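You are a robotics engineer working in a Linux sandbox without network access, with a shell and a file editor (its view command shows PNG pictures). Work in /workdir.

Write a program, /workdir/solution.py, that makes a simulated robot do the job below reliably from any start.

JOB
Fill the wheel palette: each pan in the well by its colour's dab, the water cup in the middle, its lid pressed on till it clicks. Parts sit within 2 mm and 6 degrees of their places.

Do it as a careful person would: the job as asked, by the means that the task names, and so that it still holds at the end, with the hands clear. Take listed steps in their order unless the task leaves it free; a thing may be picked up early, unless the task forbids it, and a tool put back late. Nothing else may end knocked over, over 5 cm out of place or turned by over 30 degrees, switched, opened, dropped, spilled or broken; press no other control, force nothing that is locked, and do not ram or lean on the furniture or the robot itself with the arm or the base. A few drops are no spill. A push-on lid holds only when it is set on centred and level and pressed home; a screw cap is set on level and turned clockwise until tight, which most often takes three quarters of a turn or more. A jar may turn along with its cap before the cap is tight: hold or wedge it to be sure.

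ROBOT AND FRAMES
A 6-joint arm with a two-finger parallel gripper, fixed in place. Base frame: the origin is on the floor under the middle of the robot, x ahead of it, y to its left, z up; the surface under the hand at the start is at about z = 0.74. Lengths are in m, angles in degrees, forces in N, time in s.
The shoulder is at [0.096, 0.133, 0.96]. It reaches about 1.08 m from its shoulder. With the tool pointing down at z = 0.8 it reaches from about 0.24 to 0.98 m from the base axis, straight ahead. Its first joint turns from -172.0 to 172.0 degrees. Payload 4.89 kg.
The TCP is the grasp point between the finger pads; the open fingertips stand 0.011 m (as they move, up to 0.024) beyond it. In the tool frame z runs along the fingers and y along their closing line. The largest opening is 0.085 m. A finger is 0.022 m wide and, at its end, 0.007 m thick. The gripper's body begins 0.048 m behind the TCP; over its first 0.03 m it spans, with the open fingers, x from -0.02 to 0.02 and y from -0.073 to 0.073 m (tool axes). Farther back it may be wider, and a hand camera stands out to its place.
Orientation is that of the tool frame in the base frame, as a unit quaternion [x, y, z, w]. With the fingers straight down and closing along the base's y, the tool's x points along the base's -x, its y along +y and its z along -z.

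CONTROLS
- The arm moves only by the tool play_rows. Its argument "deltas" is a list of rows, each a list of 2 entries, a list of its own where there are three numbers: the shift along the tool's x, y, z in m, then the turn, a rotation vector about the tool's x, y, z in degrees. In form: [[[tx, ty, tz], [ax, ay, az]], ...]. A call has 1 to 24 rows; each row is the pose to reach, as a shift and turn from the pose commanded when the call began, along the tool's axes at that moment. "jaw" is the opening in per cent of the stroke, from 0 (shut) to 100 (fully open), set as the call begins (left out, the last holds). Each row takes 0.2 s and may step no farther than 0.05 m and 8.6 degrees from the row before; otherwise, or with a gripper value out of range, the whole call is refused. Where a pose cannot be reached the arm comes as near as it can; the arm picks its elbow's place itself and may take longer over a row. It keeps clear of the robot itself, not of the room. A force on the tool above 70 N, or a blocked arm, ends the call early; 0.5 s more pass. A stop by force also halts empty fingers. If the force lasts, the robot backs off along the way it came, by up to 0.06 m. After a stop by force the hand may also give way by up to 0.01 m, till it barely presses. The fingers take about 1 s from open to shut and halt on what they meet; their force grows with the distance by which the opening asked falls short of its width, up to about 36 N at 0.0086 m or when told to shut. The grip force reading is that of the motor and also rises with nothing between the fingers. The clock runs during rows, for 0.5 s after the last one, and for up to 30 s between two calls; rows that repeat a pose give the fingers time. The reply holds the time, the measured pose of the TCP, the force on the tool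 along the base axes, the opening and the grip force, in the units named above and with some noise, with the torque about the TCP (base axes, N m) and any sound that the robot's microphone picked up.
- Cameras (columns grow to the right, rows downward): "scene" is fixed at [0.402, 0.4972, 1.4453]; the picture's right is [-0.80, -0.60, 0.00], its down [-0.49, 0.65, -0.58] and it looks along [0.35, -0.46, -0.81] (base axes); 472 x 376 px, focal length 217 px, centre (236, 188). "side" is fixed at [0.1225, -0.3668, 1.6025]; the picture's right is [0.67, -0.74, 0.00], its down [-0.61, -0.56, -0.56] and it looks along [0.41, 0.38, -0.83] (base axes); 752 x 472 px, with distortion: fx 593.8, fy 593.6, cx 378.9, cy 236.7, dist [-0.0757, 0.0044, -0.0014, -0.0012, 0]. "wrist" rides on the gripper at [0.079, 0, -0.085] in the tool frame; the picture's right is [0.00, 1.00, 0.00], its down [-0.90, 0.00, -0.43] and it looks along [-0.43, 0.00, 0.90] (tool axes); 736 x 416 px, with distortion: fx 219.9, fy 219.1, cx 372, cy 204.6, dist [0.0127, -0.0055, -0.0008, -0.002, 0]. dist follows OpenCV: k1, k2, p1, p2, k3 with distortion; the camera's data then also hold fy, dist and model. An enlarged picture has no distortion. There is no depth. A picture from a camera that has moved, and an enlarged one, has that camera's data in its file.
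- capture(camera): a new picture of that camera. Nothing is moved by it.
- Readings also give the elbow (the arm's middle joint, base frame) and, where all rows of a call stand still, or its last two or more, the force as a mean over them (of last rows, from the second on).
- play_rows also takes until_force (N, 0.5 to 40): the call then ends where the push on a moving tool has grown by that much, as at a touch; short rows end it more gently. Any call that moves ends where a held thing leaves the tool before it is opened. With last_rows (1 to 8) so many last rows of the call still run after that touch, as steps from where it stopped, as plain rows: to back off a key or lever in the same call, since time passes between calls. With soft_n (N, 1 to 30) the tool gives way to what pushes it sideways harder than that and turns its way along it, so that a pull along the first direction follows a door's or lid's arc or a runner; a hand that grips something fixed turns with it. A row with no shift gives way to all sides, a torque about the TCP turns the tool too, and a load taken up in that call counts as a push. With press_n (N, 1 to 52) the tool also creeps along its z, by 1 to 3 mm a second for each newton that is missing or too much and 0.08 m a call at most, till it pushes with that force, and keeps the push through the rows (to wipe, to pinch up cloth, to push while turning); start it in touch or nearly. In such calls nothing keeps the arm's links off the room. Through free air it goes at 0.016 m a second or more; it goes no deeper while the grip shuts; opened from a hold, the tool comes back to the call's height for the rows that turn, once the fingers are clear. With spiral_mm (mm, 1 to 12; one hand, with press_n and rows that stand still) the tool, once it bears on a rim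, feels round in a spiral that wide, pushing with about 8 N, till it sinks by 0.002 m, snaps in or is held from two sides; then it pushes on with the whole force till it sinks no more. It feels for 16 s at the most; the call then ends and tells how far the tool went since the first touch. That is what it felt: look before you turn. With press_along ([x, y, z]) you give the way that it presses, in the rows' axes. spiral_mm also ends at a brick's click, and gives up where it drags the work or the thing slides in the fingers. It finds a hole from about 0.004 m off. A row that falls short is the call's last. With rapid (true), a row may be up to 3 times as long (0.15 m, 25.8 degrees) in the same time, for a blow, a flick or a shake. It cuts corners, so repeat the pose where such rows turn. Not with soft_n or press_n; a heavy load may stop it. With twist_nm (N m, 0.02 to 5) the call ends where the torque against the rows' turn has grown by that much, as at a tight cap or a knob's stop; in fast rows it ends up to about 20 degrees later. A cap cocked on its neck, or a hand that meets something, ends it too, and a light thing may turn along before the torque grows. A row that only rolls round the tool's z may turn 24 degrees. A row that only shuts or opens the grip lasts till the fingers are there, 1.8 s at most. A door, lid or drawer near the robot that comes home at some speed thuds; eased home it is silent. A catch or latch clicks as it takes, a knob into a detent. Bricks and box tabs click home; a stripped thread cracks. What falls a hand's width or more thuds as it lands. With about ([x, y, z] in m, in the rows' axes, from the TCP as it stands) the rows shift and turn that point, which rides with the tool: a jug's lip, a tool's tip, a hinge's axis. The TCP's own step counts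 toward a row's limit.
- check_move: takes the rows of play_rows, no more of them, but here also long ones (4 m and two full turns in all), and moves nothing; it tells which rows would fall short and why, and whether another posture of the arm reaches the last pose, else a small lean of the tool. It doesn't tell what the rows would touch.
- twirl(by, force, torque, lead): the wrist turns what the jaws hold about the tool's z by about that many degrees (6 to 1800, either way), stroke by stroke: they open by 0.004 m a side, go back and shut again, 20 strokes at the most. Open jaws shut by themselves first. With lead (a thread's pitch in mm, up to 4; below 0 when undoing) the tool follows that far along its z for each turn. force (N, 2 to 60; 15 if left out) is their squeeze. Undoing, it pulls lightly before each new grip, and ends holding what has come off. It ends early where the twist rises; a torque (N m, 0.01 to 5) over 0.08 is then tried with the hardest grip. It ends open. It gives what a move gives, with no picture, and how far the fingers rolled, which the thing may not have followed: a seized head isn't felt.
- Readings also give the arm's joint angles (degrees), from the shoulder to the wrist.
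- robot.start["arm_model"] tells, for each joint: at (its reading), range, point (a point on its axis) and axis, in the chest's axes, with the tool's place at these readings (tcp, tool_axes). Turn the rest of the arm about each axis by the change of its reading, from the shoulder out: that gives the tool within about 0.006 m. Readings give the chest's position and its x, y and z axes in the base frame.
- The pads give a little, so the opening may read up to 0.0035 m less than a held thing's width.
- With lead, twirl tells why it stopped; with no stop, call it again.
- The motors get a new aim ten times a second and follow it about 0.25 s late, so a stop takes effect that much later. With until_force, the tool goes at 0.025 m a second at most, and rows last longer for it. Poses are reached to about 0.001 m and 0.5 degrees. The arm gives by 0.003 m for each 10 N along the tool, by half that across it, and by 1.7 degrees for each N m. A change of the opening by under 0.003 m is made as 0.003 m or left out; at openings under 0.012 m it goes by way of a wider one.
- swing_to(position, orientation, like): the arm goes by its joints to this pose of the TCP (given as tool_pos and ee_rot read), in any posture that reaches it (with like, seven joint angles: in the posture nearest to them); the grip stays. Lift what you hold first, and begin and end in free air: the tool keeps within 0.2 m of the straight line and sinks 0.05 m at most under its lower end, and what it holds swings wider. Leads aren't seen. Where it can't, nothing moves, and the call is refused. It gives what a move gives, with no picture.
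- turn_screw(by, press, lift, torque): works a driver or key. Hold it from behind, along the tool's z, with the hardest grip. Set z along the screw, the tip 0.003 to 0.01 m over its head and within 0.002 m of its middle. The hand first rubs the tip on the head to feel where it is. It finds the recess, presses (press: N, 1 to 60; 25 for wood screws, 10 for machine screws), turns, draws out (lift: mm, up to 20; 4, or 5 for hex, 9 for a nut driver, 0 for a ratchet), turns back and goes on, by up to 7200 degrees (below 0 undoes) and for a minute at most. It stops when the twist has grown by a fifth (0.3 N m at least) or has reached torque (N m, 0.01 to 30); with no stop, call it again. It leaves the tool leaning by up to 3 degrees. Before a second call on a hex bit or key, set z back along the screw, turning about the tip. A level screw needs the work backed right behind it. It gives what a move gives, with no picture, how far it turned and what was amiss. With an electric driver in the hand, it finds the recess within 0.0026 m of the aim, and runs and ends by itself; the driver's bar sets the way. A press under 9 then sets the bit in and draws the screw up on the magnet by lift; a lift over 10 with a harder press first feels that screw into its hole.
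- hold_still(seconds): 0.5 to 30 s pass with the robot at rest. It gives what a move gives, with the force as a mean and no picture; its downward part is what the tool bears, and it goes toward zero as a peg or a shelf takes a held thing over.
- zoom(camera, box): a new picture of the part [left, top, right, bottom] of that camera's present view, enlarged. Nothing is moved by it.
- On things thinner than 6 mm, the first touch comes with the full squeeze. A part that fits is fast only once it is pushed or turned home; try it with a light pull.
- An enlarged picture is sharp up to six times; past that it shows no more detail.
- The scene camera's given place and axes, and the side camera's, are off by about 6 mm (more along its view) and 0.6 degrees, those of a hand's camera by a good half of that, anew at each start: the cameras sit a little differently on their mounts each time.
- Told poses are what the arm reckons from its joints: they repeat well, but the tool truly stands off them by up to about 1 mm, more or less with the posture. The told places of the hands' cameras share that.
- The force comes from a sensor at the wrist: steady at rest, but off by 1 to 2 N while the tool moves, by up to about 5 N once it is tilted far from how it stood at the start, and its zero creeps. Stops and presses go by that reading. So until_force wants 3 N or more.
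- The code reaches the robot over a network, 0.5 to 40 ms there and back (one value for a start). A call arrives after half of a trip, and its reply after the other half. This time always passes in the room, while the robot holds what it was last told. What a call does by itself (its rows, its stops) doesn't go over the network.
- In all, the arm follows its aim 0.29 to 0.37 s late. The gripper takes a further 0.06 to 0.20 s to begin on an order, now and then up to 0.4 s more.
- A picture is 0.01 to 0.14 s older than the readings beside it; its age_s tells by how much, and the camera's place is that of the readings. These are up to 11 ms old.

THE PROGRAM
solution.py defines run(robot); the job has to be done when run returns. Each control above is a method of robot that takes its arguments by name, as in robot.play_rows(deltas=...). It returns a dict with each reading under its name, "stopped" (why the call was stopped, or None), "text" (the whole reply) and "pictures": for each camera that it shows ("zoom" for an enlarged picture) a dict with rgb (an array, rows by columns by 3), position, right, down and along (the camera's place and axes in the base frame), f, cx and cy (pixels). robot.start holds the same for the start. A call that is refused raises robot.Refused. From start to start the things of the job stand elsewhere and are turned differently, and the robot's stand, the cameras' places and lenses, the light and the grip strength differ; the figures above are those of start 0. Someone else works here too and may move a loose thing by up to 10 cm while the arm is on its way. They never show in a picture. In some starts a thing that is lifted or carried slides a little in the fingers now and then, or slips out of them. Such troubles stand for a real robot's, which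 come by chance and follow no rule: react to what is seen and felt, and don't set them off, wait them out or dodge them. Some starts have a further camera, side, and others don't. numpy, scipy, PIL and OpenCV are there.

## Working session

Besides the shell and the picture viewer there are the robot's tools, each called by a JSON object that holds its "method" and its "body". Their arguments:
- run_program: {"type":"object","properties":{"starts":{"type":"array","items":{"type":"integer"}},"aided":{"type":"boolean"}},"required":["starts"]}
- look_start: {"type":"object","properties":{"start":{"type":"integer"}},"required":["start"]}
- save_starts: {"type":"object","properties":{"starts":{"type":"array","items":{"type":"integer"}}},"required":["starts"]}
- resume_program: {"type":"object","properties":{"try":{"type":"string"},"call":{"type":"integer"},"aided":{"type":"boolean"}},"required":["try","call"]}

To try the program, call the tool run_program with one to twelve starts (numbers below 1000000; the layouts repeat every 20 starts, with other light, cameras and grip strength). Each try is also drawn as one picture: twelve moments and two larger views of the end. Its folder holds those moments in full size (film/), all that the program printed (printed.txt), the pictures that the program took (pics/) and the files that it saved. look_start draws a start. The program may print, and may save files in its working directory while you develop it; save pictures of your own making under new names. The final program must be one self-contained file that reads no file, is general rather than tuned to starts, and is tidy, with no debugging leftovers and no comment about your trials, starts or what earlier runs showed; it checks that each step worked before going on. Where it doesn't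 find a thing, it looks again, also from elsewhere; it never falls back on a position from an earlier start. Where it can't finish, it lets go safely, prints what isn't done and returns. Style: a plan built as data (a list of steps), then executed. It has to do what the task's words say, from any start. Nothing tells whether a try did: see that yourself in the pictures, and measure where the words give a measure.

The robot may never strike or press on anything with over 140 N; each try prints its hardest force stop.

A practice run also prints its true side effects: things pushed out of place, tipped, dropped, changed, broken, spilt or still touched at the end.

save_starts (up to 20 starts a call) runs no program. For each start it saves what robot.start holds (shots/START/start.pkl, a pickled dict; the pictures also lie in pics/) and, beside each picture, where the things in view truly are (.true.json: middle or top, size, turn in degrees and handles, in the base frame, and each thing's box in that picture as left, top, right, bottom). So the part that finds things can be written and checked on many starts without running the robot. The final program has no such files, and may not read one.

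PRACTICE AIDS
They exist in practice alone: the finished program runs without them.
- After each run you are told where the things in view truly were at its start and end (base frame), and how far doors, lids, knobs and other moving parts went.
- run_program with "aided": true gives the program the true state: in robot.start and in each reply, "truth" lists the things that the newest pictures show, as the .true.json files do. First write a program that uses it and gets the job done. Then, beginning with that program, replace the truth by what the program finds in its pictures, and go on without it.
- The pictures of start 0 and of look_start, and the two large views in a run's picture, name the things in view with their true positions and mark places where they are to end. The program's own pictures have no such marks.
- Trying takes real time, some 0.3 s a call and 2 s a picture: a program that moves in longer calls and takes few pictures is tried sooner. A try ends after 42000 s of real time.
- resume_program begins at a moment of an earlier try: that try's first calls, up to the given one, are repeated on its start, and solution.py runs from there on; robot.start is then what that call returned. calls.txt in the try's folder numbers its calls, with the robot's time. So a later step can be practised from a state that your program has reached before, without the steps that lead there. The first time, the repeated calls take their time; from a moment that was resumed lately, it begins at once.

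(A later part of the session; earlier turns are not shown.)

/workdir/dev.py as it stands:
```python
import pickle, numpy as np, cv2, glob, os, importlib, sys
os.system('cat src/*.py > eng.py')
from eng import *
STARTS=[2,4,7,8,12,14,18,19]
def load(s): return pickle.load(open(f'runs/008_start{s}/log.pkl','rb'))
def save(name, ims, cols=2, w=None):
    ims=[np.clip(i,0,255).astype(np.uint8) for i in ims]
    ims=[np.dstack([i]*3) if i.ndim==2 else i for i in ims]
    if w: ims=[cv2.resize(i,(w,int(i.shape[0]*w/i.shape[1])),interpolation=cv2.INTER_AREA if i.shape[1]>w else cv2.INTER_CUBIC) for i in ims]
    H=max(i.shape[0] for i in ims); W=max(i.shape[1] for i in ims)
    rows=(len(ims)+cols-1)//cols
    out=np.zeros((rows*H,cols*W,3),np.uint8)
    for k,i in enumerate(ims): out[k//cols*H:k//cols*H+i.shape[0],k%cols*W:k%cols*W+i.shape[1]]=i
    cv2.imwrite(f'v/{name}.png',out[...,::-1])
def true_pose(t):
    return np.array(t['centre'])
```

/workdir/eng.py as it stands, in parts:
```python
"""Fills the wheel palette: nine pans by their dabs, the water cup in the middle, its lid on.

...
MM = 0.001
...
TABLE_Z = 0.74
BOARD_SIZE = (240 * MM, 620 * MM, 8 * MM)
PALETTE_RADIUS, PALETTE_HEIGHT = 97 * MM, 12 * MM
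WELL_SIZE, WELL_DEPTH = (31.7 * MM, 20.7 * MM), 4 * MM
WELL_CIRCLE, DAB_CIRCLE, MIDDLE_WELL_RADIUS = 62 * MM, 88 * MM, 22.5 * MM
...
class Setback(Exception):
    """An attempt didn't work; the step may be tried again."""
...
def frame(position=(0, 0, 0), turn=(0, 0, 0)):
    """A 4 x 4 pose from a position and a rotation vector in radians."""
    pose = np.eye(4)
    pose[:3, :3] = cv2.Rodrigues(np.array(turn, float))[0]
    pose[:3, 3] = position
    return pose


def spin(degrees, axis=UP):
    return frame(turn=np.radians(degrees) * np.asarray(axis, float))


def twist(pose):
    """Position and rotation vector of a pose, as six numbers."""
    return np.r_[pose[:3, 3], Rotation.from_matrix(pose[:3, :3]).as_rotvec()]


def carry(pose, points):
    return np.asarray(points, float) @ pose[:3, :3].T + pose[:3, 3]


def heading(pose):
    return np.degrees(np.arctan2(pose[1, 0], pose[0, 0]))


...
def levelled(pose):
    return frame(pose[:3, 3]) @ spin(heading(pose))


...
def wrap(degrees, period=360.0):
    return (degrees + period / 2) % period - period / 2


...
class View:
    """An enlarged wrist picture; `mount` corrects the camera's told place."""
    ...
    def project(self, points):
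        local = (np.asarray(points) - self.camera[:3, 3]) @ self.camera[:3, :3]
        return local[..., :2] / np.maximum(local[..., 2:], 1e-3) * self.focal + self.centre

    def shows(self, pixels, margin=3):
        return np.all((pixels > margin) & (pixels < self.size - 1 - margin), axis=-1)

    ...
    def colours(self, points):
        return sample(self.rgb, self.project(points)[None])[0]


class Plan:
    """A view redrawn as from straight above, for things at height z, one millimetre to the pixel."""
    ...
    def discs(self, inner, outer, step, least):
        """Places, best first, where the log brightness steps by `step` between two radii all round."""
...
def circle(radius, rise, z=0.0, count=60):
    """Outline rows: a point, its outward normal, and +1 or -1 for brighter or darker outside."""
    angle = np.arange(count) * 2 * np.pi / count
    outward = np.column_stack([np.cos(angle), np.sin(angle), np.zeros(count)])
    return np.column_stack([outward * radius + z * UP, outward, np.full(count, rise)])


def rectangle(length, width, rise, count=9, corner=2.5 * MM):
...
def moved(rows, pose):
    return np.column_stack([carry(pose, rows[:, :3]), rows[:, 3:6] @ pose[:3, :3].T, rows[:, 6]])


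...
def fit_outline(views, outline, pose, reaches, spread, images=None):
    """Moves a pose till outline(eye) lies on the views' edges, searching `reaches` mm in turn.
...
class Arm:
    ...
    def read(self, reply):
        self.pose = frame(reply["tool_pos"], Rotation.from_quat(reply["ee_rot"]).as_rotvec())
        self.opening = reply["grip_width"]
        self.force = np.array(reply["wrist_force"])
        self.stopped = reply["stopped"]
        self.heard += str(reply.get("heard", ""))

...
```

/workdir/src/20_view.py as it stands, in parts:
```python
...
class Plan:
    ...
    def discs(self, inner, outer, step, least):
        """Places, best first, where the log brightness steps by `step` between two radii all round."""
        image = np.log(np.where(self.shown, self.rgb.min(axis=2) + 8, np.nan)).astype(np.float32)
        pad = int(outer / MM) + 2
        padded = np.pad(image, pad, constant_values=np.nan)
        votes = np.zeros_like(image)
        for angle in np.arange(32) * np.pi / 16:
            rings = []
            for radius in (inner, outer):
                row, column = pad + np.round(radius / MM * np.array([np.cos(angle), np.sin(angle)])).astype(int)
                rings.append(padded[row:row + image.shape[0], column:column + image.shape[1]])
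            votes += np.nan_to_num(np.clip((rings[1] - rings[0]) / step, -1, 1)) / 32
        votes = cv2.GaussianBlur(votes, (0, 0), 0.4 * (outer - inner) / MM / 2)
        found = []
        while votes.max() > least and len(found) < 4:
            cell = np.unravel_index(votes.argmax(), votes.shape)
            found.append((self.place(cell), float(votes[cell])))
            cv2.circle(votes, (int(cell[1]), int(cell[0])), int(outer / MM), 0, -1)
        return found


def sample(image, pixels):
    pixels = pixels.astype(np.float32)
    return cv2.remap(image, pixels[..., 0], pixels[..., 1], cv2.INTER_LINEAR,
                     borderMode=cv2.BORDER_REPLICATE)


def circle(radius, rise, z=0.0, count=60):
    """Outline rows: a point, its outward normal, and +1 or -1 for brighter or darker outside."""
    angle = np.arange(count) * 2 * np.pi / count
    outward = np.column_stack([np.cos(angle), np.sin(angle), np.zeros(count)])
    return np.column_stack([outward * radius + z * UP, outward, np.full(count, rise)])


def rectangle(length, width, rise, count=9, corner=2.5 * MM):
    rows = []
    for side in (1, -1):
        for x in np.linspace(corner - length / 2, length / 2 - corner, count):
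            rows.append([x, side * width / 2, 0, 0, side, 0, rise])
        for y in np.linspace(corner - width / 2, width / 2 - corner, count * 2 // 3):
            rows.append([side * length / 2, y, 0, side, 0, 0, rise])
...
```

View /workdir/v/a.png

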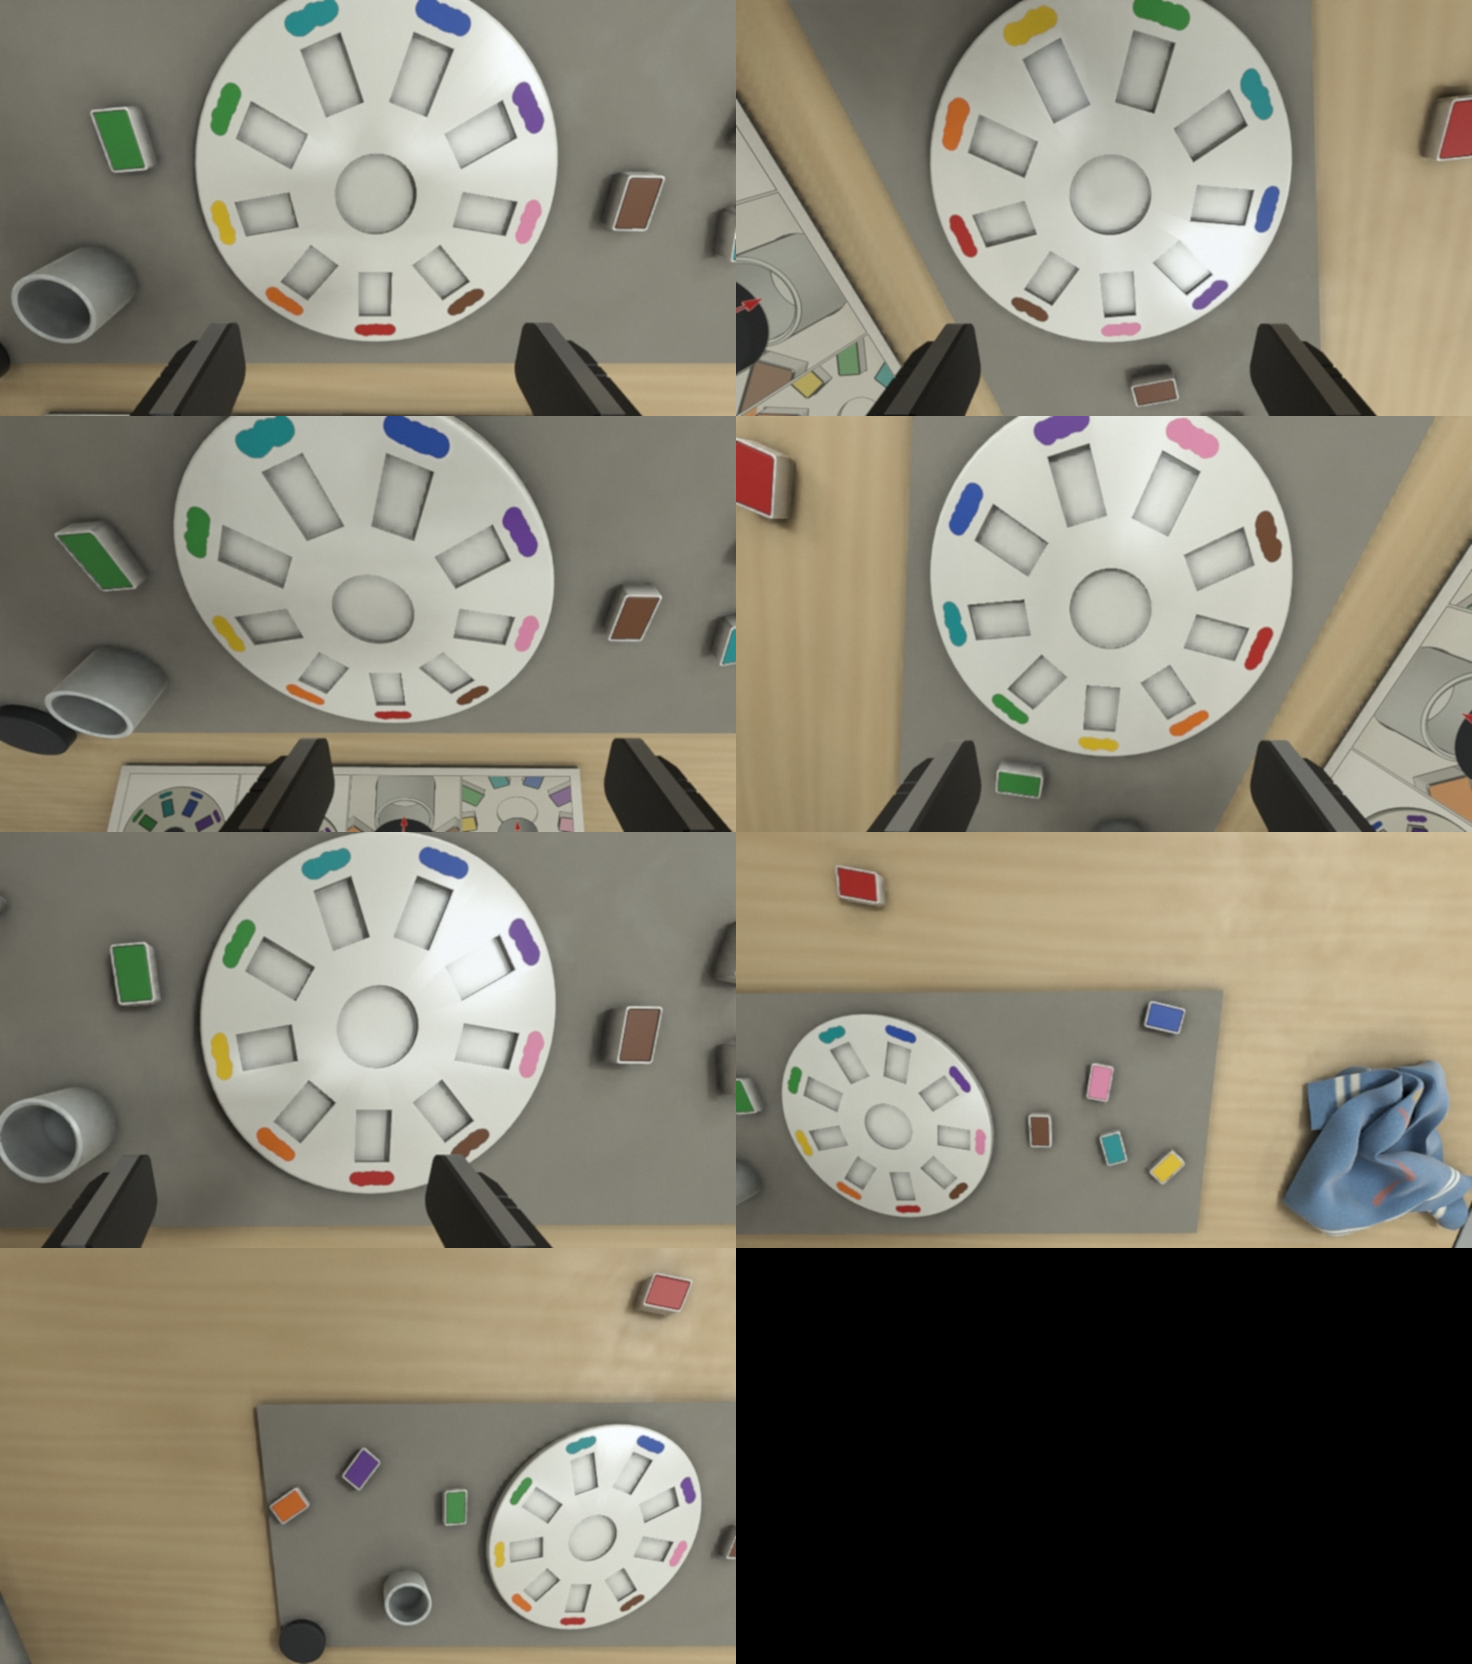

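```bash
cd /workdir; cat > src/30_palette.py <<'EOF'
# ---------------------------------------------------------------- the palette

PALETTE_Z = TABLE_Z + BOARD_SIZE[2] + PALETTE_HEIGHT
WELLS = [spin(40 * k) @ frame((WELL_CIRCLE, 0, 0)) for k in range(9)]
WELL_EDGES = [moved(rectangle(*WELL_SIZE, 1), well) for well in WELLS]
MIDDLE_EDGE = circle(MIDDLE_WELL_RADIUS, 1, count=40)
PALETTE_EDGES = np.vstack(WELL_EDGES + [MIDDLE_EDGE])


def spot_palette(view):
    """The pose of a bright disc with a ring of nine dabs that lies wholly in view, or None."""
    for place, _ in Plan(view, PALETTE_Z).discs(PALETTE_RADIUS - 3 * MM, PALETTE_RADIUS + 5 * MM, -0.3, 0.5):
        ring = circle(DAB_CIRCLE, 0, count=180)
        if not view.shows(view.project(ring[:, :3] + place)).all():
            continue
        white = view.colours(ring[:, :3] + place).min(axis=1)
        wave = -np.mean(white * np.exp(9j * np.arctan2(ring[:, 1], ring[:, 0]))) / white.mean()
        if abs(wave) > 0.1:
            pose = frame(place) @ spin(np.degrees(np.angle(wave)) / 9)
            pose, share = fit_outline([view], lambda eye: PALETTE_EDGES, pose, (4, 3, 2, 1.5), (5, 5, 5, .5, .5, 3))
            if share > 0.5:
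                return pose
    return None


def calibrate(views, guess):
    """The camera's mount correction and the palette's pose that agree best with all views."""
    mount, palette, shares = np.eye(4), guess, []
    for reaches, spread in (((6, 4, 2, 1, 0.7), (8, 8, 8, 2, 2, 3)), ((0.7, 0.5), (3, 3, 3, 2, 2, 2))):
        seen, shares = [], []
        for view in views:
            view.camera = view.told @ mount
            pose, share = fit_outline([view], lambda eye: PALETTE_EDGES, palette, reaches, spread)
            shares.append(share)
            if share > 0.5:
                seen.append((view, view.project(carry(pose, PALETTE_EDGES[::5, :3]))))
        if len(seen) < 4:
            raise Setback("the palette's wells don't show well enough")

        def misfit(values):
            points = carry(levelled(guess) @ frame(values[6:9], (0, 0, values[9])), PALETTE_EDGES[::5, :3])
            for view, _ in seen:
                view.camera = view.told @ frame(values[:3], values[3:6])
            return np.concatenate([(view.project(points) - pixels).ravel() for view, pixels in seen])

        best = least_squares(misfit, np.zeros(10), x_scale=MM, loss="soft_l1").x
        mount = frame(best[:3], best[3:6])
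        palette = levelled(guess) @ frame(best[6:9], (0, 0, best[9]))
    for view in views:
        view.camera = view.told @ mount
    return mount, palette
EOF
cat > t1.py <<'EOF'
from dev import *
import time
np.set_printoptions(suppress=True,linewidth=200,precision=2)
cal={}
for s in STARTS:
    L=load(s); tr=L['cal0']['truth']['wheel palette']['centre']
    g=None
    for k in ['over','survey0','survey1']:
        t=time.time(); p=spot_palette(View(L[k]['pic'],np.eye(4)))
        print(s,k,None if p is None else ((p[:3,3]-tr)*1000,heading(p)),round(time.time()-t,2))
        if g is None: g=p
    V=[View(L[f'cal{i}']['pic'],np.eye(4)) for i in range(5)]
    t=time.time(); m,p=calibrate(V,g)
    print('   ',twist(m)*np.r_[1e3,1e3,1e3,57.3,57.3,57.3],(p[:3,3]-tr)*1000,heading(p),time.time()-t)
    for v in V:
        q,sh=fit_outline([v],lambda e:PALETTE_EDGES,p,(.7,.5),(3,3,3,2,2,2)); print('       ',twist(inv(p)@q)*np.r_[1e3,1e3,1e3,57.3,57.3,57.3],round(sh,2))
    cal[s]=(m,p)
pickle.dump(cal,open('cal.pkl','wb'))
EOF
python3 t1.py
```

```text
2 over (array([-1.81,  5.08,  6.81]), np.float64(0.34221050325125024)) 0.1
2 survey0 (array([-1.32,  4.98,  5.01]), np.float64(0.35505384717386046)) 0.08
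2 survey1 (array([-3.21,  4.56,  7.8 ]), np.float64(0.3393819372159882)) 0.08
    [-1.4   2.6   1.85  0.1  -0.67  0.69] [0.36 0.25 5.46] -0.5593832715388194 0.09926557540893555
        [-0.08 -0.17  0.35  0.06  0.1   0.01] 1.0
        [ 0.02  0.08  0.24 -0.05 -0.08 -0.01] 0.99
        [-0.11  0.03  0.05  0.28  0.02 -0.02] 1.0
        [ 0.15 -0.09 -0.29  0.32  0.07  0.04] 1.0
        [-0.07  0.01  0.05 -0.15  0.07  0.05] 1.0
4 over None 0.07
4 survey0 (array([-1.48, -1.58,  7.65]), np.float64(-0.6797509305806864)) 0.08
4 survey1 (array([ 2.97, -1.31,  9.28]), np.float64(-0.6577410167090286)) 0.08
    [ 1.34 -0.5   1.42  0.23 -0.11 -0.89] [-0.74 -1.11  6.55] 0.08925335577564715 0.11022186279296875
        [ 0.18 -0.15  0.21 -0.24  0.07 -0.03] 1.0
        [-0.14 -0.22  0.28 -0.02 -0.35 -0.03] 0.99
        [ 0.01  0.3  -0.05 -0.31  0.07 -0.1 ] 1.0
        [-0.16 -0.    0.02  0.19  0.46 -0.08] 1.0
        [ 0.05  0.03  0.35 -0.28  0.04  0.03] 0.99
7 over (array([ 0.96, -3.08,  6.22]), np.float64(-0.11240879656417653)) 0.08
7 survey0 (array([ 0.43, -2.95,  6.91]), np.float64(-0.0998695595749683)) 0.08
7 survey1 (array([ 1.6 , -3.24,  4.15]), np.float64(-0.15499601346300795)) 0.07
    [-0.19 -1.15 -2.93 -0.14  0.55 -0.37] [-0.27 -0.36  7.61] 0.436984225020773 0.11617469787597656
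        [ 0.11  0.04  0.11  0.02  0.07 -0.  ] 1.0
        [-0.08 -0.07  0.18 -0.1   0.1   0.01] 0.98
        [-0.09  0.16  0.15 -0.14  0.05 -0.02] 1.0
        [-0.07  0.09  0.1   0.03 -0.02  0.02] 1.0
        [ 0.01 -0.29  0.41  0.08  0.08 -0.02] 0.99
8 over None 0.06
8 survey0 (array([3.75, 2.83, 3.79]), np.float64(-0.11083678594028443)) 0.07
8 survey1 (array([4.11, 2.19, 5.44]), np.float64(-0.07307144373592735)) 0.07
    [-1.5  -1.27 -4.12  0.19  0.05 -0.33] [-0.21  0.48  7.11] 0.23601312462389085 0.10259532928466797
        [-0.07  0.12  0.09  0.11  0.02  0.  ] 1.0
        [ 0.04 -0.07  0.27  0.05  0.03  0.01] 0.99
        [-0.04  0.03  0.06 -0.01  0.    0.04] 1.0
        [ 0.01 -0.08 -0.09  0.1  -0.03  0.01] 1.0
        [-0.01 -0.08 -0.05  0.09  0.01 -0.04] 1.0
12 over (array([1.74, 2.16, 8.81]), np.float64(0.2657883259819488)) 0.07
12 survey0 (array([2.23, 1.74, 8.43]), np.float64(0.24367945017489465)) 0.07
12 survey1 (array([0.78, 1.85, 8.79]), np.float64(0.16115394390212687)) 0.07
    [-1.29 -3.85  0.5  -0.29  0.03  0.04] [-0.16  0.5   7.29] 0.20952500478553937 0.10135865211486816
        [-0.07 -0.05 -0.32  0.1   0.07 -0.01] 1.0
        [0.04 0.06 0.02 0.12 0.16 0.03] 0.99
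        [ 0.08 -0.11 -0.07 -0.02 -0.08  0.01] 1.0
        [ 0.09  0.   -0.03 -0.07  0.03 -0.02] 1.0
        [ 0.02  0.06 -0.09  0.   -0.04  0.01] 1.0
14 over (array([-5.41,  6.09, 10.33]), np.float64(0.19392156165607838)) 0.07
14 survey0 (array([-4.67,  5.92,  8.41]), np.float64(0.2043118120874615)) 0.07
14 survey1 (array([-5.56,  5.85, 10.3 ]), np.float64(0.21270420216346275)) 0.07
    [-2.23  3.76  5.97  0.23 -0.79  0.45] [-0.39  0.3   5.36] -0.5091089117684504 0.13216662406921387
        [-0.28 -0.13  0.12 -0.22  0.15 -0.04] 1.0
        [ 0.26  0.03  0.3  -0.01 -0.11 -0.01] 1.0
        [-0.01  0.15 -0.19 -0.04  0.12 -0.06] 1.0
        [ 0.18 -0.23  0.37  0.05  0.43 -0.  ] 1.0
        [-0.07  0.18  0.04 -0.41  0.14  0.07] 0.99
18 over None 0.06
18 survey0 (array([-2.17, -1.88, 13.77]), np.float64(-0.02721079002008746)) 0.07
18 survey1 (array([-1.89, -1.38, 11.79]), np.float64(-0.009518731188137652)) 0.08
    [ 1.24 -1.95  7.89  0.12 -0.14  0.43] [-1.28  0.17  5.18] -0.4585389868145005 0.11203312873840332
        [ 0.16 -0.02  0.23 -0.13  0.02 -0.02] 1.0
        [-0.03 -0.09  0.14  0.11  0.02 -0.02] 1.0
        [ 0.16 -0.1  -0.39  0.03  0.04 -0.04] 1.0
        [-0.03  0.02  0.02 -0.15  0.25 -0.  ] 1.0
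        [-0.05  0.13 -0.12 -0.2   0.07  0.05] 1.0
19 over (array([4.35, 1.12, 4.61]), np.float64(-0.16917010602824906)) 0.07
19 survey0 (array([2.9 , 1.41, 2.72]), np.float64(-0.2543260046074367)) 0.07
19 survey1 (array([4.45, 0.69, 4.61]), np.float64(-0.154335503252867)) 0.07
    [ 0.7   0.29 -3.86  0.37 -0.12 -0.25] [0.43 0.39 6.25] 0.000413797250419018 0.11251664161682129
        [ 0.22 -0.09  0.33  0.08  0.07 -0.  ] 1.0
        [-0.15 -0.06  0.25  0.01  0.   -0.04] 0.99
        [-0.09  0.11  0.08  0.    0.07  0.03] 1.0
        [-0.04  0.13  0.07  0.15  0.07  0.04] 1.0
        [-0.04 -0.14  0.11 -0.03  0.03 -0.02] 1.0
```

```bash
cd /workdir; cat > t2.py <<'EOF'
from dev import *
np.set_printoptions(suppress=True,linewidth=200,precision=2)
cal=pickle.load(open('cal.pkl','rb'))
ims=[]
for s in [14,18,12]:
    L=load(s); m,p=cal[s]
    for k in ['survey0','survey1']:
        P=Plan(View(L[k]['pic'],m),.758)
        im=np.log(P.rgb+20)
        g=np.sqrt((cv2.Sobel(im,cv2.CV_32F,1,0)**2+cv2.Sobel(im,cv2.CV_32F,0,1)**2).sum(2))/8
        print(P.rgb.shape,np.percentile(g,[50,80,90]))
        ims+= [P.rgb*P.shown[...,None], np.where(g>.04,255,g*3000)*P.shown]
save('a',ims[:8],2)
EOF
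python3 t2.py
```

```text
(363, 815, 3) [0.01 0.03 0.06]
(363, 818, 3) [0.01 0.02 0.04]
(358, 808, 3) [0.01 0.03 0.07]
(358, 807, 3) [0.01 0.02 0.04]
(359, 825, 3) [0.01 0.03 0.06]
(360, 826, 3) [0.01 0.02 0.04]
```

View /workdir/v/a.png

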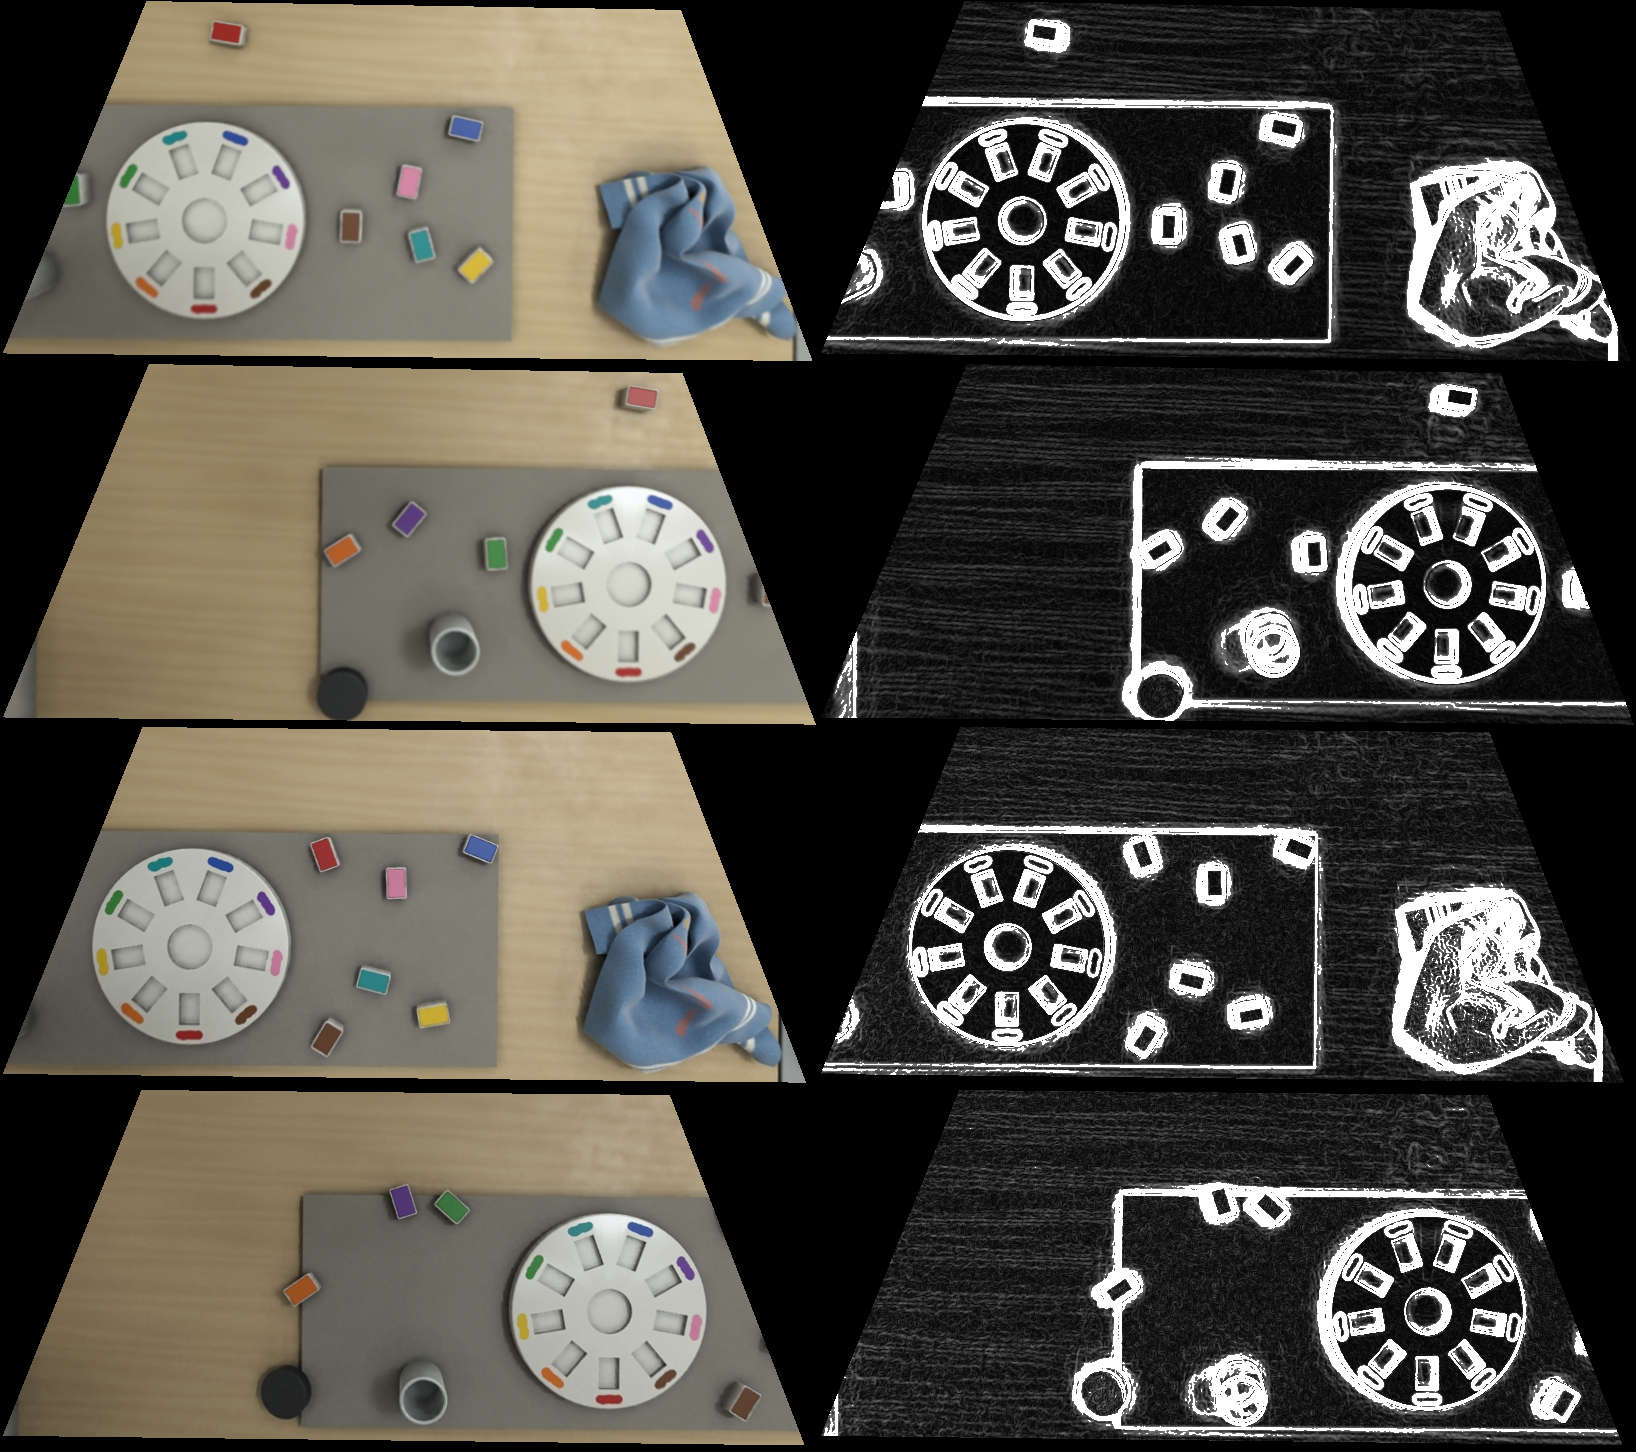

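```bash
cd /workdir; python3 - <<'EOF'
s=open('src/20_view.py').read()
s=s.replace('''        return found


def sample(''','''        return found

    def patches(self):
        """Pose and colour of each evenly coloured oblong that has about the size of a pan's paint."""
        image = np.log(self.rgb + 20)
        slope = norm(np.dstack([cv2.Sobel(image, -1, 1, 0), cv2.Sobel(image, -1, 0, 1)]), axis=2) / 8
        _, labels, stats, _ = cv2.connectedComponentsWithStats(np.uint8((slope < 0.04) & self.shown), connectivity=4)
        found = []
        for label in np.flatnonzero((stats[:, 4] > 30) & (stats[:, 4] < 750)):
            core = labels == label
            colour = np.median(self.rgb[core], axis=0)
            near = cv2.dilate(np.uint8(core), np.ones((9, 9))) > 0
            cells = np.argwhere(near)[norm(image[near] - np.log(colour + 20), axis=1) < 0.25]
            if np.ptp(colour) < 0.2 * colour.max() or not self.shown[near].all():
                continue
            middle, sides, angle = cv2.minAreaRect(cells.astype(np.float32))
            if 18 < max(sides) < 35 and 8 < min(sides) < 22 and len(cells) > 0.75 * np.prod(sides):
                found.append((frame(self.place(middle)) @ spin(angle + 90 * (sides[0] < sides[1])), colour))
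        return found


def sample(''')
open('src/20_view.py','w').write(s)
EOF
cat > t3.py <<'EOF'
from dev import *
np.set_printoptions(suppress=True,linewidth=200,precision=2)
cal=pickle.load(open('cal.pkl','rb'))
for s in STARTS:
    L=load(s); m,p=cal[s]; T=L['survey1']['truth']; seen={}
    for k in ['survey0','survey1']:
        v=View(L[k]['pic'],m)
        for pose,c in Plan(v,.758).patches():
            n=min((n for n in T if 'pan' in n),key=lambda n:np.hypot(*(pose[:2,3]-T[n]['centre'][:2])))
            d=(pose[:2,3]-T[n]['centre'][:2])*1000
            if norm(d)>15: print('  FALSE',s,k,(pose[:3,3]-p[:3,3])*1000,c)
            else: seen.setdefault(n.split()[0],[]).append((round(norm(d)),round(wrap(heading(pose)-T[n]['yaw'],180)),T[n]['tilt']))
        for n,args,z in (('water cup',(16.5*MM,20.5*MM,.4,.35),.786),('cup lid',(20*MM,31*MM,.7,.4),.756)):
            print('  ',k,n,[(np.round((a[:2]-T[n]['centre'][:2])*1000).tolist(),round(b,2)) for a,b in Plan(v,z).discs(*args)],T[n]['tilt'],T[n]['foot_top_z'])
    print(s,len(seen),seen)
EOF
python3 t3.py
```

```text
  FALSE 2 survey0 [14.34 84.98 -1.46] [235.49 154.01 194.32]
  FALSE 2 survey0 [ 15.54 513.4   -1.46] [ 57.22  75.   101.08]
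  FALSE 2 survey0 [ 18.84 528.3   -1.46] [159.35 180.27 209.03]
  FALSE 2 survey0 [ 24.35 466.93  -1.46] [ 78.27  99.39 127.64]
  FALSE 2 survey0 [ 79.34 492.3   -1.46] [177.85 126.8  125.17]
   survey0 water cup [([-29.0, 659.0], 0.4), ([-36.0, 613.0], 0.39), ([-33.0, 386.0], 0.38), ([-66.0, 611.0], 0.37)] 0 [0.748, 0.788]
   survey0 cup lid [] 0 [0.748, 0.76]
  FALSE 2 survey1 [-80.18 -28.64  -1.46] [ 84.7  175.53 184.98]
  FALSE 2 survey1 [-79.36  31.48  -1.46] [ 93.07 122.89 211.16]
  FALSE 2 survey1 [-40.54  76.78  -1.46] [142.52 100.71 195.15]
  FALSE 2 survey1 [19.24 86.8  -1.46] [253.39 171.72 213.45]
   survey1 water cup [([1.0, -1.0], 0.96), ([39.0, 260.0], 0.5), ([-154.0, 97.0], 0.44), ([-135.0, -67.0], 0.38)] 0 [0.748, 0.788]
   survey1 cup lid [([-1.0, -4.0], 0.66)] 0 [0.748, 0.76]
2 9 {'green': [(5, -13, 20), (1, 7, 20)], 'red': [(1, -1, 0)], 'pink': [(1, -1, 0)], 'blue': [(1, -2, 18)], 'teal': [(1, 0, 0)], 'yellow': [(1, -1, 0)], 'brown': [(1, -1, 0), (5, 0, 0)], 'orange': [(1, 0, 0)], 'purple': [(1, -1, 0)]}
  FALSE 4 survey0 [-115.61  -11.55   -2.55] [128.71 114.79  89.59]
  FALSE 4 survey0 [ 12.71 511.6   -2.55] [43.52 57.68 76.07]
  FALSE 4 survey0 [16.93 84.14 -2.55] [198.6  128.45 156.26]
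  FALSE 4 survey0 [ 16.39 527.45  -2.55] [138.27 156.83 175.4 ]
  FALSE 4 survey0 [ 24.08 494.49  -2.55] [ 67.1   86.26 107.36]
   survey0 water cup [([-66.0, 652.0], 0.43), ([-12.0, 450.0], 0.4), ([-102.0, 604.0], 0.39), ([-74.0, 607.0], 0.39)] 0 [0.748, 0.788]
   survey0 cup lid [] 0 [0.748, 0.76]
  FALSE 4 survey1 [15.39 86.49 -2.55] [213.78 142.46 170.56]
   survey1 water cup [([1.0, -0.0], 0.97), ([-106.0, -132.0], 0.4), ([26.0, -79.0], 0.39), ([-131.0, -51.0], 0.38)] 0 [0.748, 0.788]
   survey1 cup lid [([-2.0, -4.0], 0.72)] 0 [0.748, 0.76]
4 9 {'red': [(2, -2, 0)], 'pink': [(2, -1, 0)], 'blue': [(2, 0, 0)], 'teal': [(2, 1, 0)], 'brown': [(2, 0, 0)], 'yellow': [(2, -5, 0)], 'green': [(2, 0, 0)], 'purple': [(2, 5, 0)], 'orange': [(2, -1, 0)]}
  FALSE 7 survey0 [-80.5   27.7   -3.61] [ 54.5   85.95 165.49]
  FALSE 7 survey0 [-80.22 -32.71  -3.61] [ 40.37 142.46 142.13]
  FALSE 7 survey0 [-42.13  74.1   -3.61] [118.57  74.32 159.36]
  FALSE 7 survey0 [-46.53 450.56  -3.61] [108.83 138.09 166.58]
  FALSE 7 survey0 [ 12.37 515.43  -3.61] [53.43 68.37 87.67]
  FALSE 7 survey0 [17.68 85.09 -3.61] [233.73 149.08 178.59]
  FALSE 7 survey0 [ 15.22 476.31  -3.61] [ 93.75 117.04 141.85]
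  FALSE 7 survey0 [ 28.22 469.81  -3.61] [ 76.25  93.32 112.03]
  FALSE 7 survey0 [ 34.72 467.81  -3.61] [ 73.92  92.17 115.7 ]
   survey0 water cup [([-132.0, 328.0], 0.46), ([-61.0, 651.0], 0.41), ([-97.0, 602.0], 0.4), ([-80.0, 547.0], 0.38)] 0 [0.748, 0.788]
   survey0 cup lid [] 0 [0.748, 0.76]
  FALSE 7 survey1 [-83.68  32.1   -3.61] [ 92.29 118.21 193.55]
  FALSE 7 survey1 [-83.53 -28.39  -3.61] [ 82.37 169.73 169.74]
  FALSE 7 survey1 [-45.31  78.62  -3.61] [138.12  95.94 177.42]
  FALSE 7 survey1 [14.25 89.43 -3.61] [249.55 163.75 193.73]
   survey1 water cup [([0.0, 1.0], 0.96), ([-155.0, -155.0], 0.44), ([-165.0, -56.0], 0.43), ([-134.0, -2.0], 0.38)] 0 [0.748, 0.788]
   survey1 cup lid [([-1.0, -2.0], 0.62)] 0 [0.748, 0.76]
7 9 {'pink': [(0, 1, 0)], 'red': [(1, 2, 0)], 'blue': [(0, 1, 0)], 'teal': [(1, 1, 0)], 'yellow': [(3, 8, 23)], 'brown': [(2, 1, 0), (4, 0, 0)], 'purple': [(1, 0, 0)], 'orange': [(2, 4, 0)], 'green': [(0, 0, 0)]}
  FALSE 8 survey0 [-81.03 -31.42  -3.11] [ 44.94 151.53 158.42]
  FALSE 8 survey0 [-81.05  28.9   -3.11] [ 59.82  91.87 182.53]
  FALSE 8 survey0 [-42.37  74.91  -3.11] [130.94  83.21 179.67]
  FALSE 8 survey0 [17.01 85.83 -3.11] [249.08 161.29 201.27]
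  FALSE 8 survey0 [ 15.8  530.95  -3.11] [169.09 186.42 213.89]
  FALSE 8 survey0 [ 16.18 475.53  -3.11] [101.67 126.01 158.61]
  FALSE 8 survey0 [ 24.35 470.45  -3.11] [ 83.32 103.84 132.91]
   survey0 water cup [([-126.0, 422.0], 0.4), ([-1.0, 681.0], 0.39), ([-37.0, 632.0], 0.39), ([-25.0, 484.0], 0.38)] 0 [0.748, 0.788]
   survey0 cup lid [] 0 [0.748, 0.76]
  FALSE 8 survey1 [-122.31 -188.46   -3.11] [183.06 159.24 129.38]
  FALSE 8 survey1 [-82.86  32.39  -3.11] [ 92.69 119.23 204.94]
  FALSE 8 survey1 [-82.93 -28.07  -3.11] [ 84.38 173.06 180.46]
  FALSE 8 survey1 [-44.4   78.67  -3.11] [142.91  97.91 189.32]
  FALSE 8 survey1 [-44.03 -74.33  -3.11] [ 99.38 170.28 103.24]
  FALSE 8 survey1 [15.2  89.57 -3.11] [253.9  167.71 207.5 ]
   survey1 water cup [([-0.0, 2.0], 0.91), ([-86.0, -107.0], 0.45), ([-10.0, 297.0], 0.42), ([-9.0, 274.0], 0.41)] 0 [0.748, 0.788]
   survey1 cup lid [([-2.0, -1.0], 0.65)] 0 [0.748, 0.76]
8 9 {'blue': [(2, 3, 20)], 'red': [(0, 0, 0)], 'pink': [(1, -2, 0)], 'yellow': [(3, 9, 25)], 'brown': [(1, 1, 0)], 'teal': [(2, -1, 0)], 'orange': [(0, 0, 0)], 'purple': [(1, 1, 0)], 'green': [(1, 0, 0)]}
  FALSE 12 survey0 [-116.07   69.08   -3.29] [148.2  130.88 102.71]
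  FALSE 12 survey0 [ 12.8  514.29  -3.29] [56.4  72.17 94.14]
  FALSE 12 survey0 [17.02 85.49 -3.29] [233.88 151.15 183.58]
  FALSE 12 survey0 [ 21.73 468.48  -3.29] [ 78.33  98.06 120.59]
   survey0 water cup [([-1.0, 646.0], 0.41), ([-8.0, 601.0], 0.4), ([-37.0, 597.0], 0.39), ([-36.0, 441.0], 0.39)] 0 [0.748, 0.788]
   survey0 cup lid [] 0 [0.748, 0.76]
  FALSE 12 survey1 [15.74 89.49 -3.29] [247.94 165.6  198.07]
   survey1 water cup [([0.0, 2.0], 0.92), ([97.0, 289.0], 0.43), ([9.0, 41.0], 0.41), ([75.0, -86.0], 0.39)] 0 [0.748, 0.788]
   survey1 cup lid [([-1.0, -2.0], 0.68)] 0 [0.748, 0.76]
12 8 {'blue': [(3, 0, 31)], 'pink': [(1, 1, 0)], 'red': [(0, 1, 0)], 'yellow': [(2, 0, 0)], 'teal': [(1, 1, 0)], 'green': [(1, 0, 0)], 'orange': [(2, 0, 0)], 'purple': [(1, -2, 0)]}
  FALSE 14 survey0 [ 15.63 509.81  -1.36] [40.25 54.74 72.42]
  FALSE 14 survey0 [14.32 83.89 -1.36] [201.54 128.31 156.2 ]
  FALSE 14 survey0 [ 18.47 525.6   -1.36] [144.23 163.8  182.02]
  FALSE 14 survey0 [ 23.63 491.8   -1.36] [ 72.98  93.14 115.5 ]
   survey0 water cup [([-52.0, 673.0], 0.45), ([-90.0, 628.0], 0.42), ([-59.0, 628.0], 0.41), ([-155.0, 428.0], 0.38)] 0 [0.748, 0.788]
   survey0 cup lid [([-148.0, 754.0], 0.41)] 0 [0.748, 0.76]
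  FALSE 14 survey1 [18.23 84.86 -1.36] [213.53 141.14 168.3 ]
   survey1 water cup [([-0.0, -0.0], 0.96), ([-236.0, 166.0], 0.48), ([32.0, -102.0], 0.39), ([-93.0, -112.0], 0.37)] 0 [0.748, 0.788]
   survey1 cup lid [([-6.0, -3.0], 0.62)] 0 [0.748, 0.76]
14 9 {'red': [(4, -1, 0), (5, 0, 0)], 'blue': [(1, -1, 0)], 'pink': [(1, -1, 0)], 'brown': [(2, -2, 0)], 'teal': [(1, 0, 0)], 'yellow': [(1, -1, 0)], 'purple': [(1, 0, 0)], 'orange': [(1, -1, 0)], 'green': [(0, -5, 0)]}
  FALSE 18 survey0 [-83.52  28.68  -1.18] [ 40.46  69.64 142.26]
  FALSE 18 survey0 [-84.32 -31.42  -1.18] [ 28.81 115.8  118.62]
  FALSE 18 survey0 [-44.67  74.17  -1.18] [ 91.45  56.55 133.81]
  FALSE 18 survey0 [14.73 84.17 -1.18] [188.93 118.35 148.56]
  FALSE 18 survey0 [ 14.57 509.97  -1.18] [35.95 49.55 67.15]
  FALSE 18 survey0 [ 19.02 525.99  -1.18] [135.54 154.44 174.21]
  FALSE 18 survey0 [ 18.22 472.59  -1.18] [ 74.3   96.31 119.34]
  FALSE 18 survey0 [66.25 54.12 -1.18] [85.94 56.55 37.  ]
  FALSE 18 survey0 [ 68.97 538.84  -1.18] [ 98.84 125.41 151.25]
   survey0 water cup [([-72.0, 683.0], 0.46), ([-180.0, 467.0], 0.46), ([-110.0, 635.0], 0.44), ([2.0, 722.0], 0.41)] 0 [0.748, 0.788]
   survey0 cup lid [([-121.0, 793.0], 0.42)] 12 [0.739, 0.763]
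  FALSE 18 survey1 [-80.83 -29.82  -1.18] [ 56.2  129.41 132.76]
  FALSE 18 survey1 [-80.02  29.95  -1.18] [ 63.86  86.67 151.23]
  FALSE 18 survey1 [-42.58 -76.31  -1.18] [ 63.5  123.54  67.65]
  FALSE 18 survey1 [-41.23  75.39  -1.18] [ 99.46  69.71 138.28]
  FALSE 18 survey1 [18.17 85.41 -1.18] [189.56 122.89 151.04]
   survey1 water cup [([-0.0, -1.0], 0.96), ([-2.0, 288.0], 0.51), ([-1.0, -130.0], 0.4), ([-184.0, 23.0], 0.39)] 0 [0.748, 0.788]
   survey1 cup lid [([-6.0, 0.0], 0.84)] 12 [0.739, 0.763]
18 9 {'blue': [(1, 0, 0)], 'red': [(2, 0, 0)], 'pink': [(1, 1, 0)], 'teal': [(2, 0, 0)], 'yellow': [(2, 0, 0)], 'brown': [(2, -1, 0), (2, 0, 0)], 'purple': [(1, -1, 0)], 'green': [(1, -1, 0)], 'orange': [(2, -1, 0)]}
  FALSE 19 survey0 [ 13.31 476.14  -2.25] [ 87.92 114.66 145.87]
  FALSE 19 survey0 [ 13.66 514.07  -2.25] [45.85 62.42 86.87]
  FALSE 19 survey0 [15.82 85.69 -2.25] [213.28 141.31 178.84]
  FALSE 19 survey0 [ 16.56 529.89  -2.25] [150.51 172.79 200.31]
  FALSE 19 survey0 [ 24.81 468.14  -2.25] [ 68.18  88.6  114.96]
  FALSE 19 survey0 [ 34.3  464.36  -2.25] [ 59.67  79.24 106.81]
   survey0 water cup [([-48.0, 657.0], 0.45), ([-166.0, 403.0], 0.44), ([-89.0, 612.0], 0.42), ([-35.0, 456.0], 0.42)] 0 [0.748, 0.788]
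   survey0 cup lid [] 0 [0.748, 0.76]
  FALSE 19 survey1 [-82.2   31.77  -2.25] [ 78.52 105.45 182.25]
  FALSE 19 survey1 [-82.48 -28.61  -2.25] [ 69.17 151.68 160.24]
  FALSE 19 survey1 [15.75 88.2  -2.25] [214.11 145.3  182.56]
   survey1 water cup [([1.0, 1.0], 0.97), ([-57.0, 250.0], 0.43), ([-58.0, 272.0], 0.43), ([-125.0, -47.0], 0.39)] 0 [0.748, 0.788]
   survey1 cup lid [([-1.0, -1.0], 0.73)] 0 [0.748, 0.76]
19 9 {'red': [(2, -1, 0)], 'blue': [(3, 0, 25)], 'pink': [(2, -2, 0)], 'brown': [(1, 1, 0)], 'teal': [(1, 0, 0)], 'yellow': [(1, 0, 0)], 'green': [(1, -1, 0)], 'purple': [(1, 0, 0)], 'orange': [(0, 0, 0)]}
```

```bash
cd /workdir; cat > t4.py <<'EOF'
from dev import *
cal=pickle.load(open('cal.pkl','rb'))
ims=[]
for s,n in [(12,'blue'),(7,'yellow'),(14,'pink'),(18,'brown'),(2,'green'),(19,'red')]:
    L=load(s); m,p=cal[s]
    for i in (0,1):
        ims.append(L[f'{n} watercolour pan/{i}']['pic']['rgb'][70:330,200:560])
save('a',ims,4)
EOF
python3 t4.py
```

```text
(no output)
```

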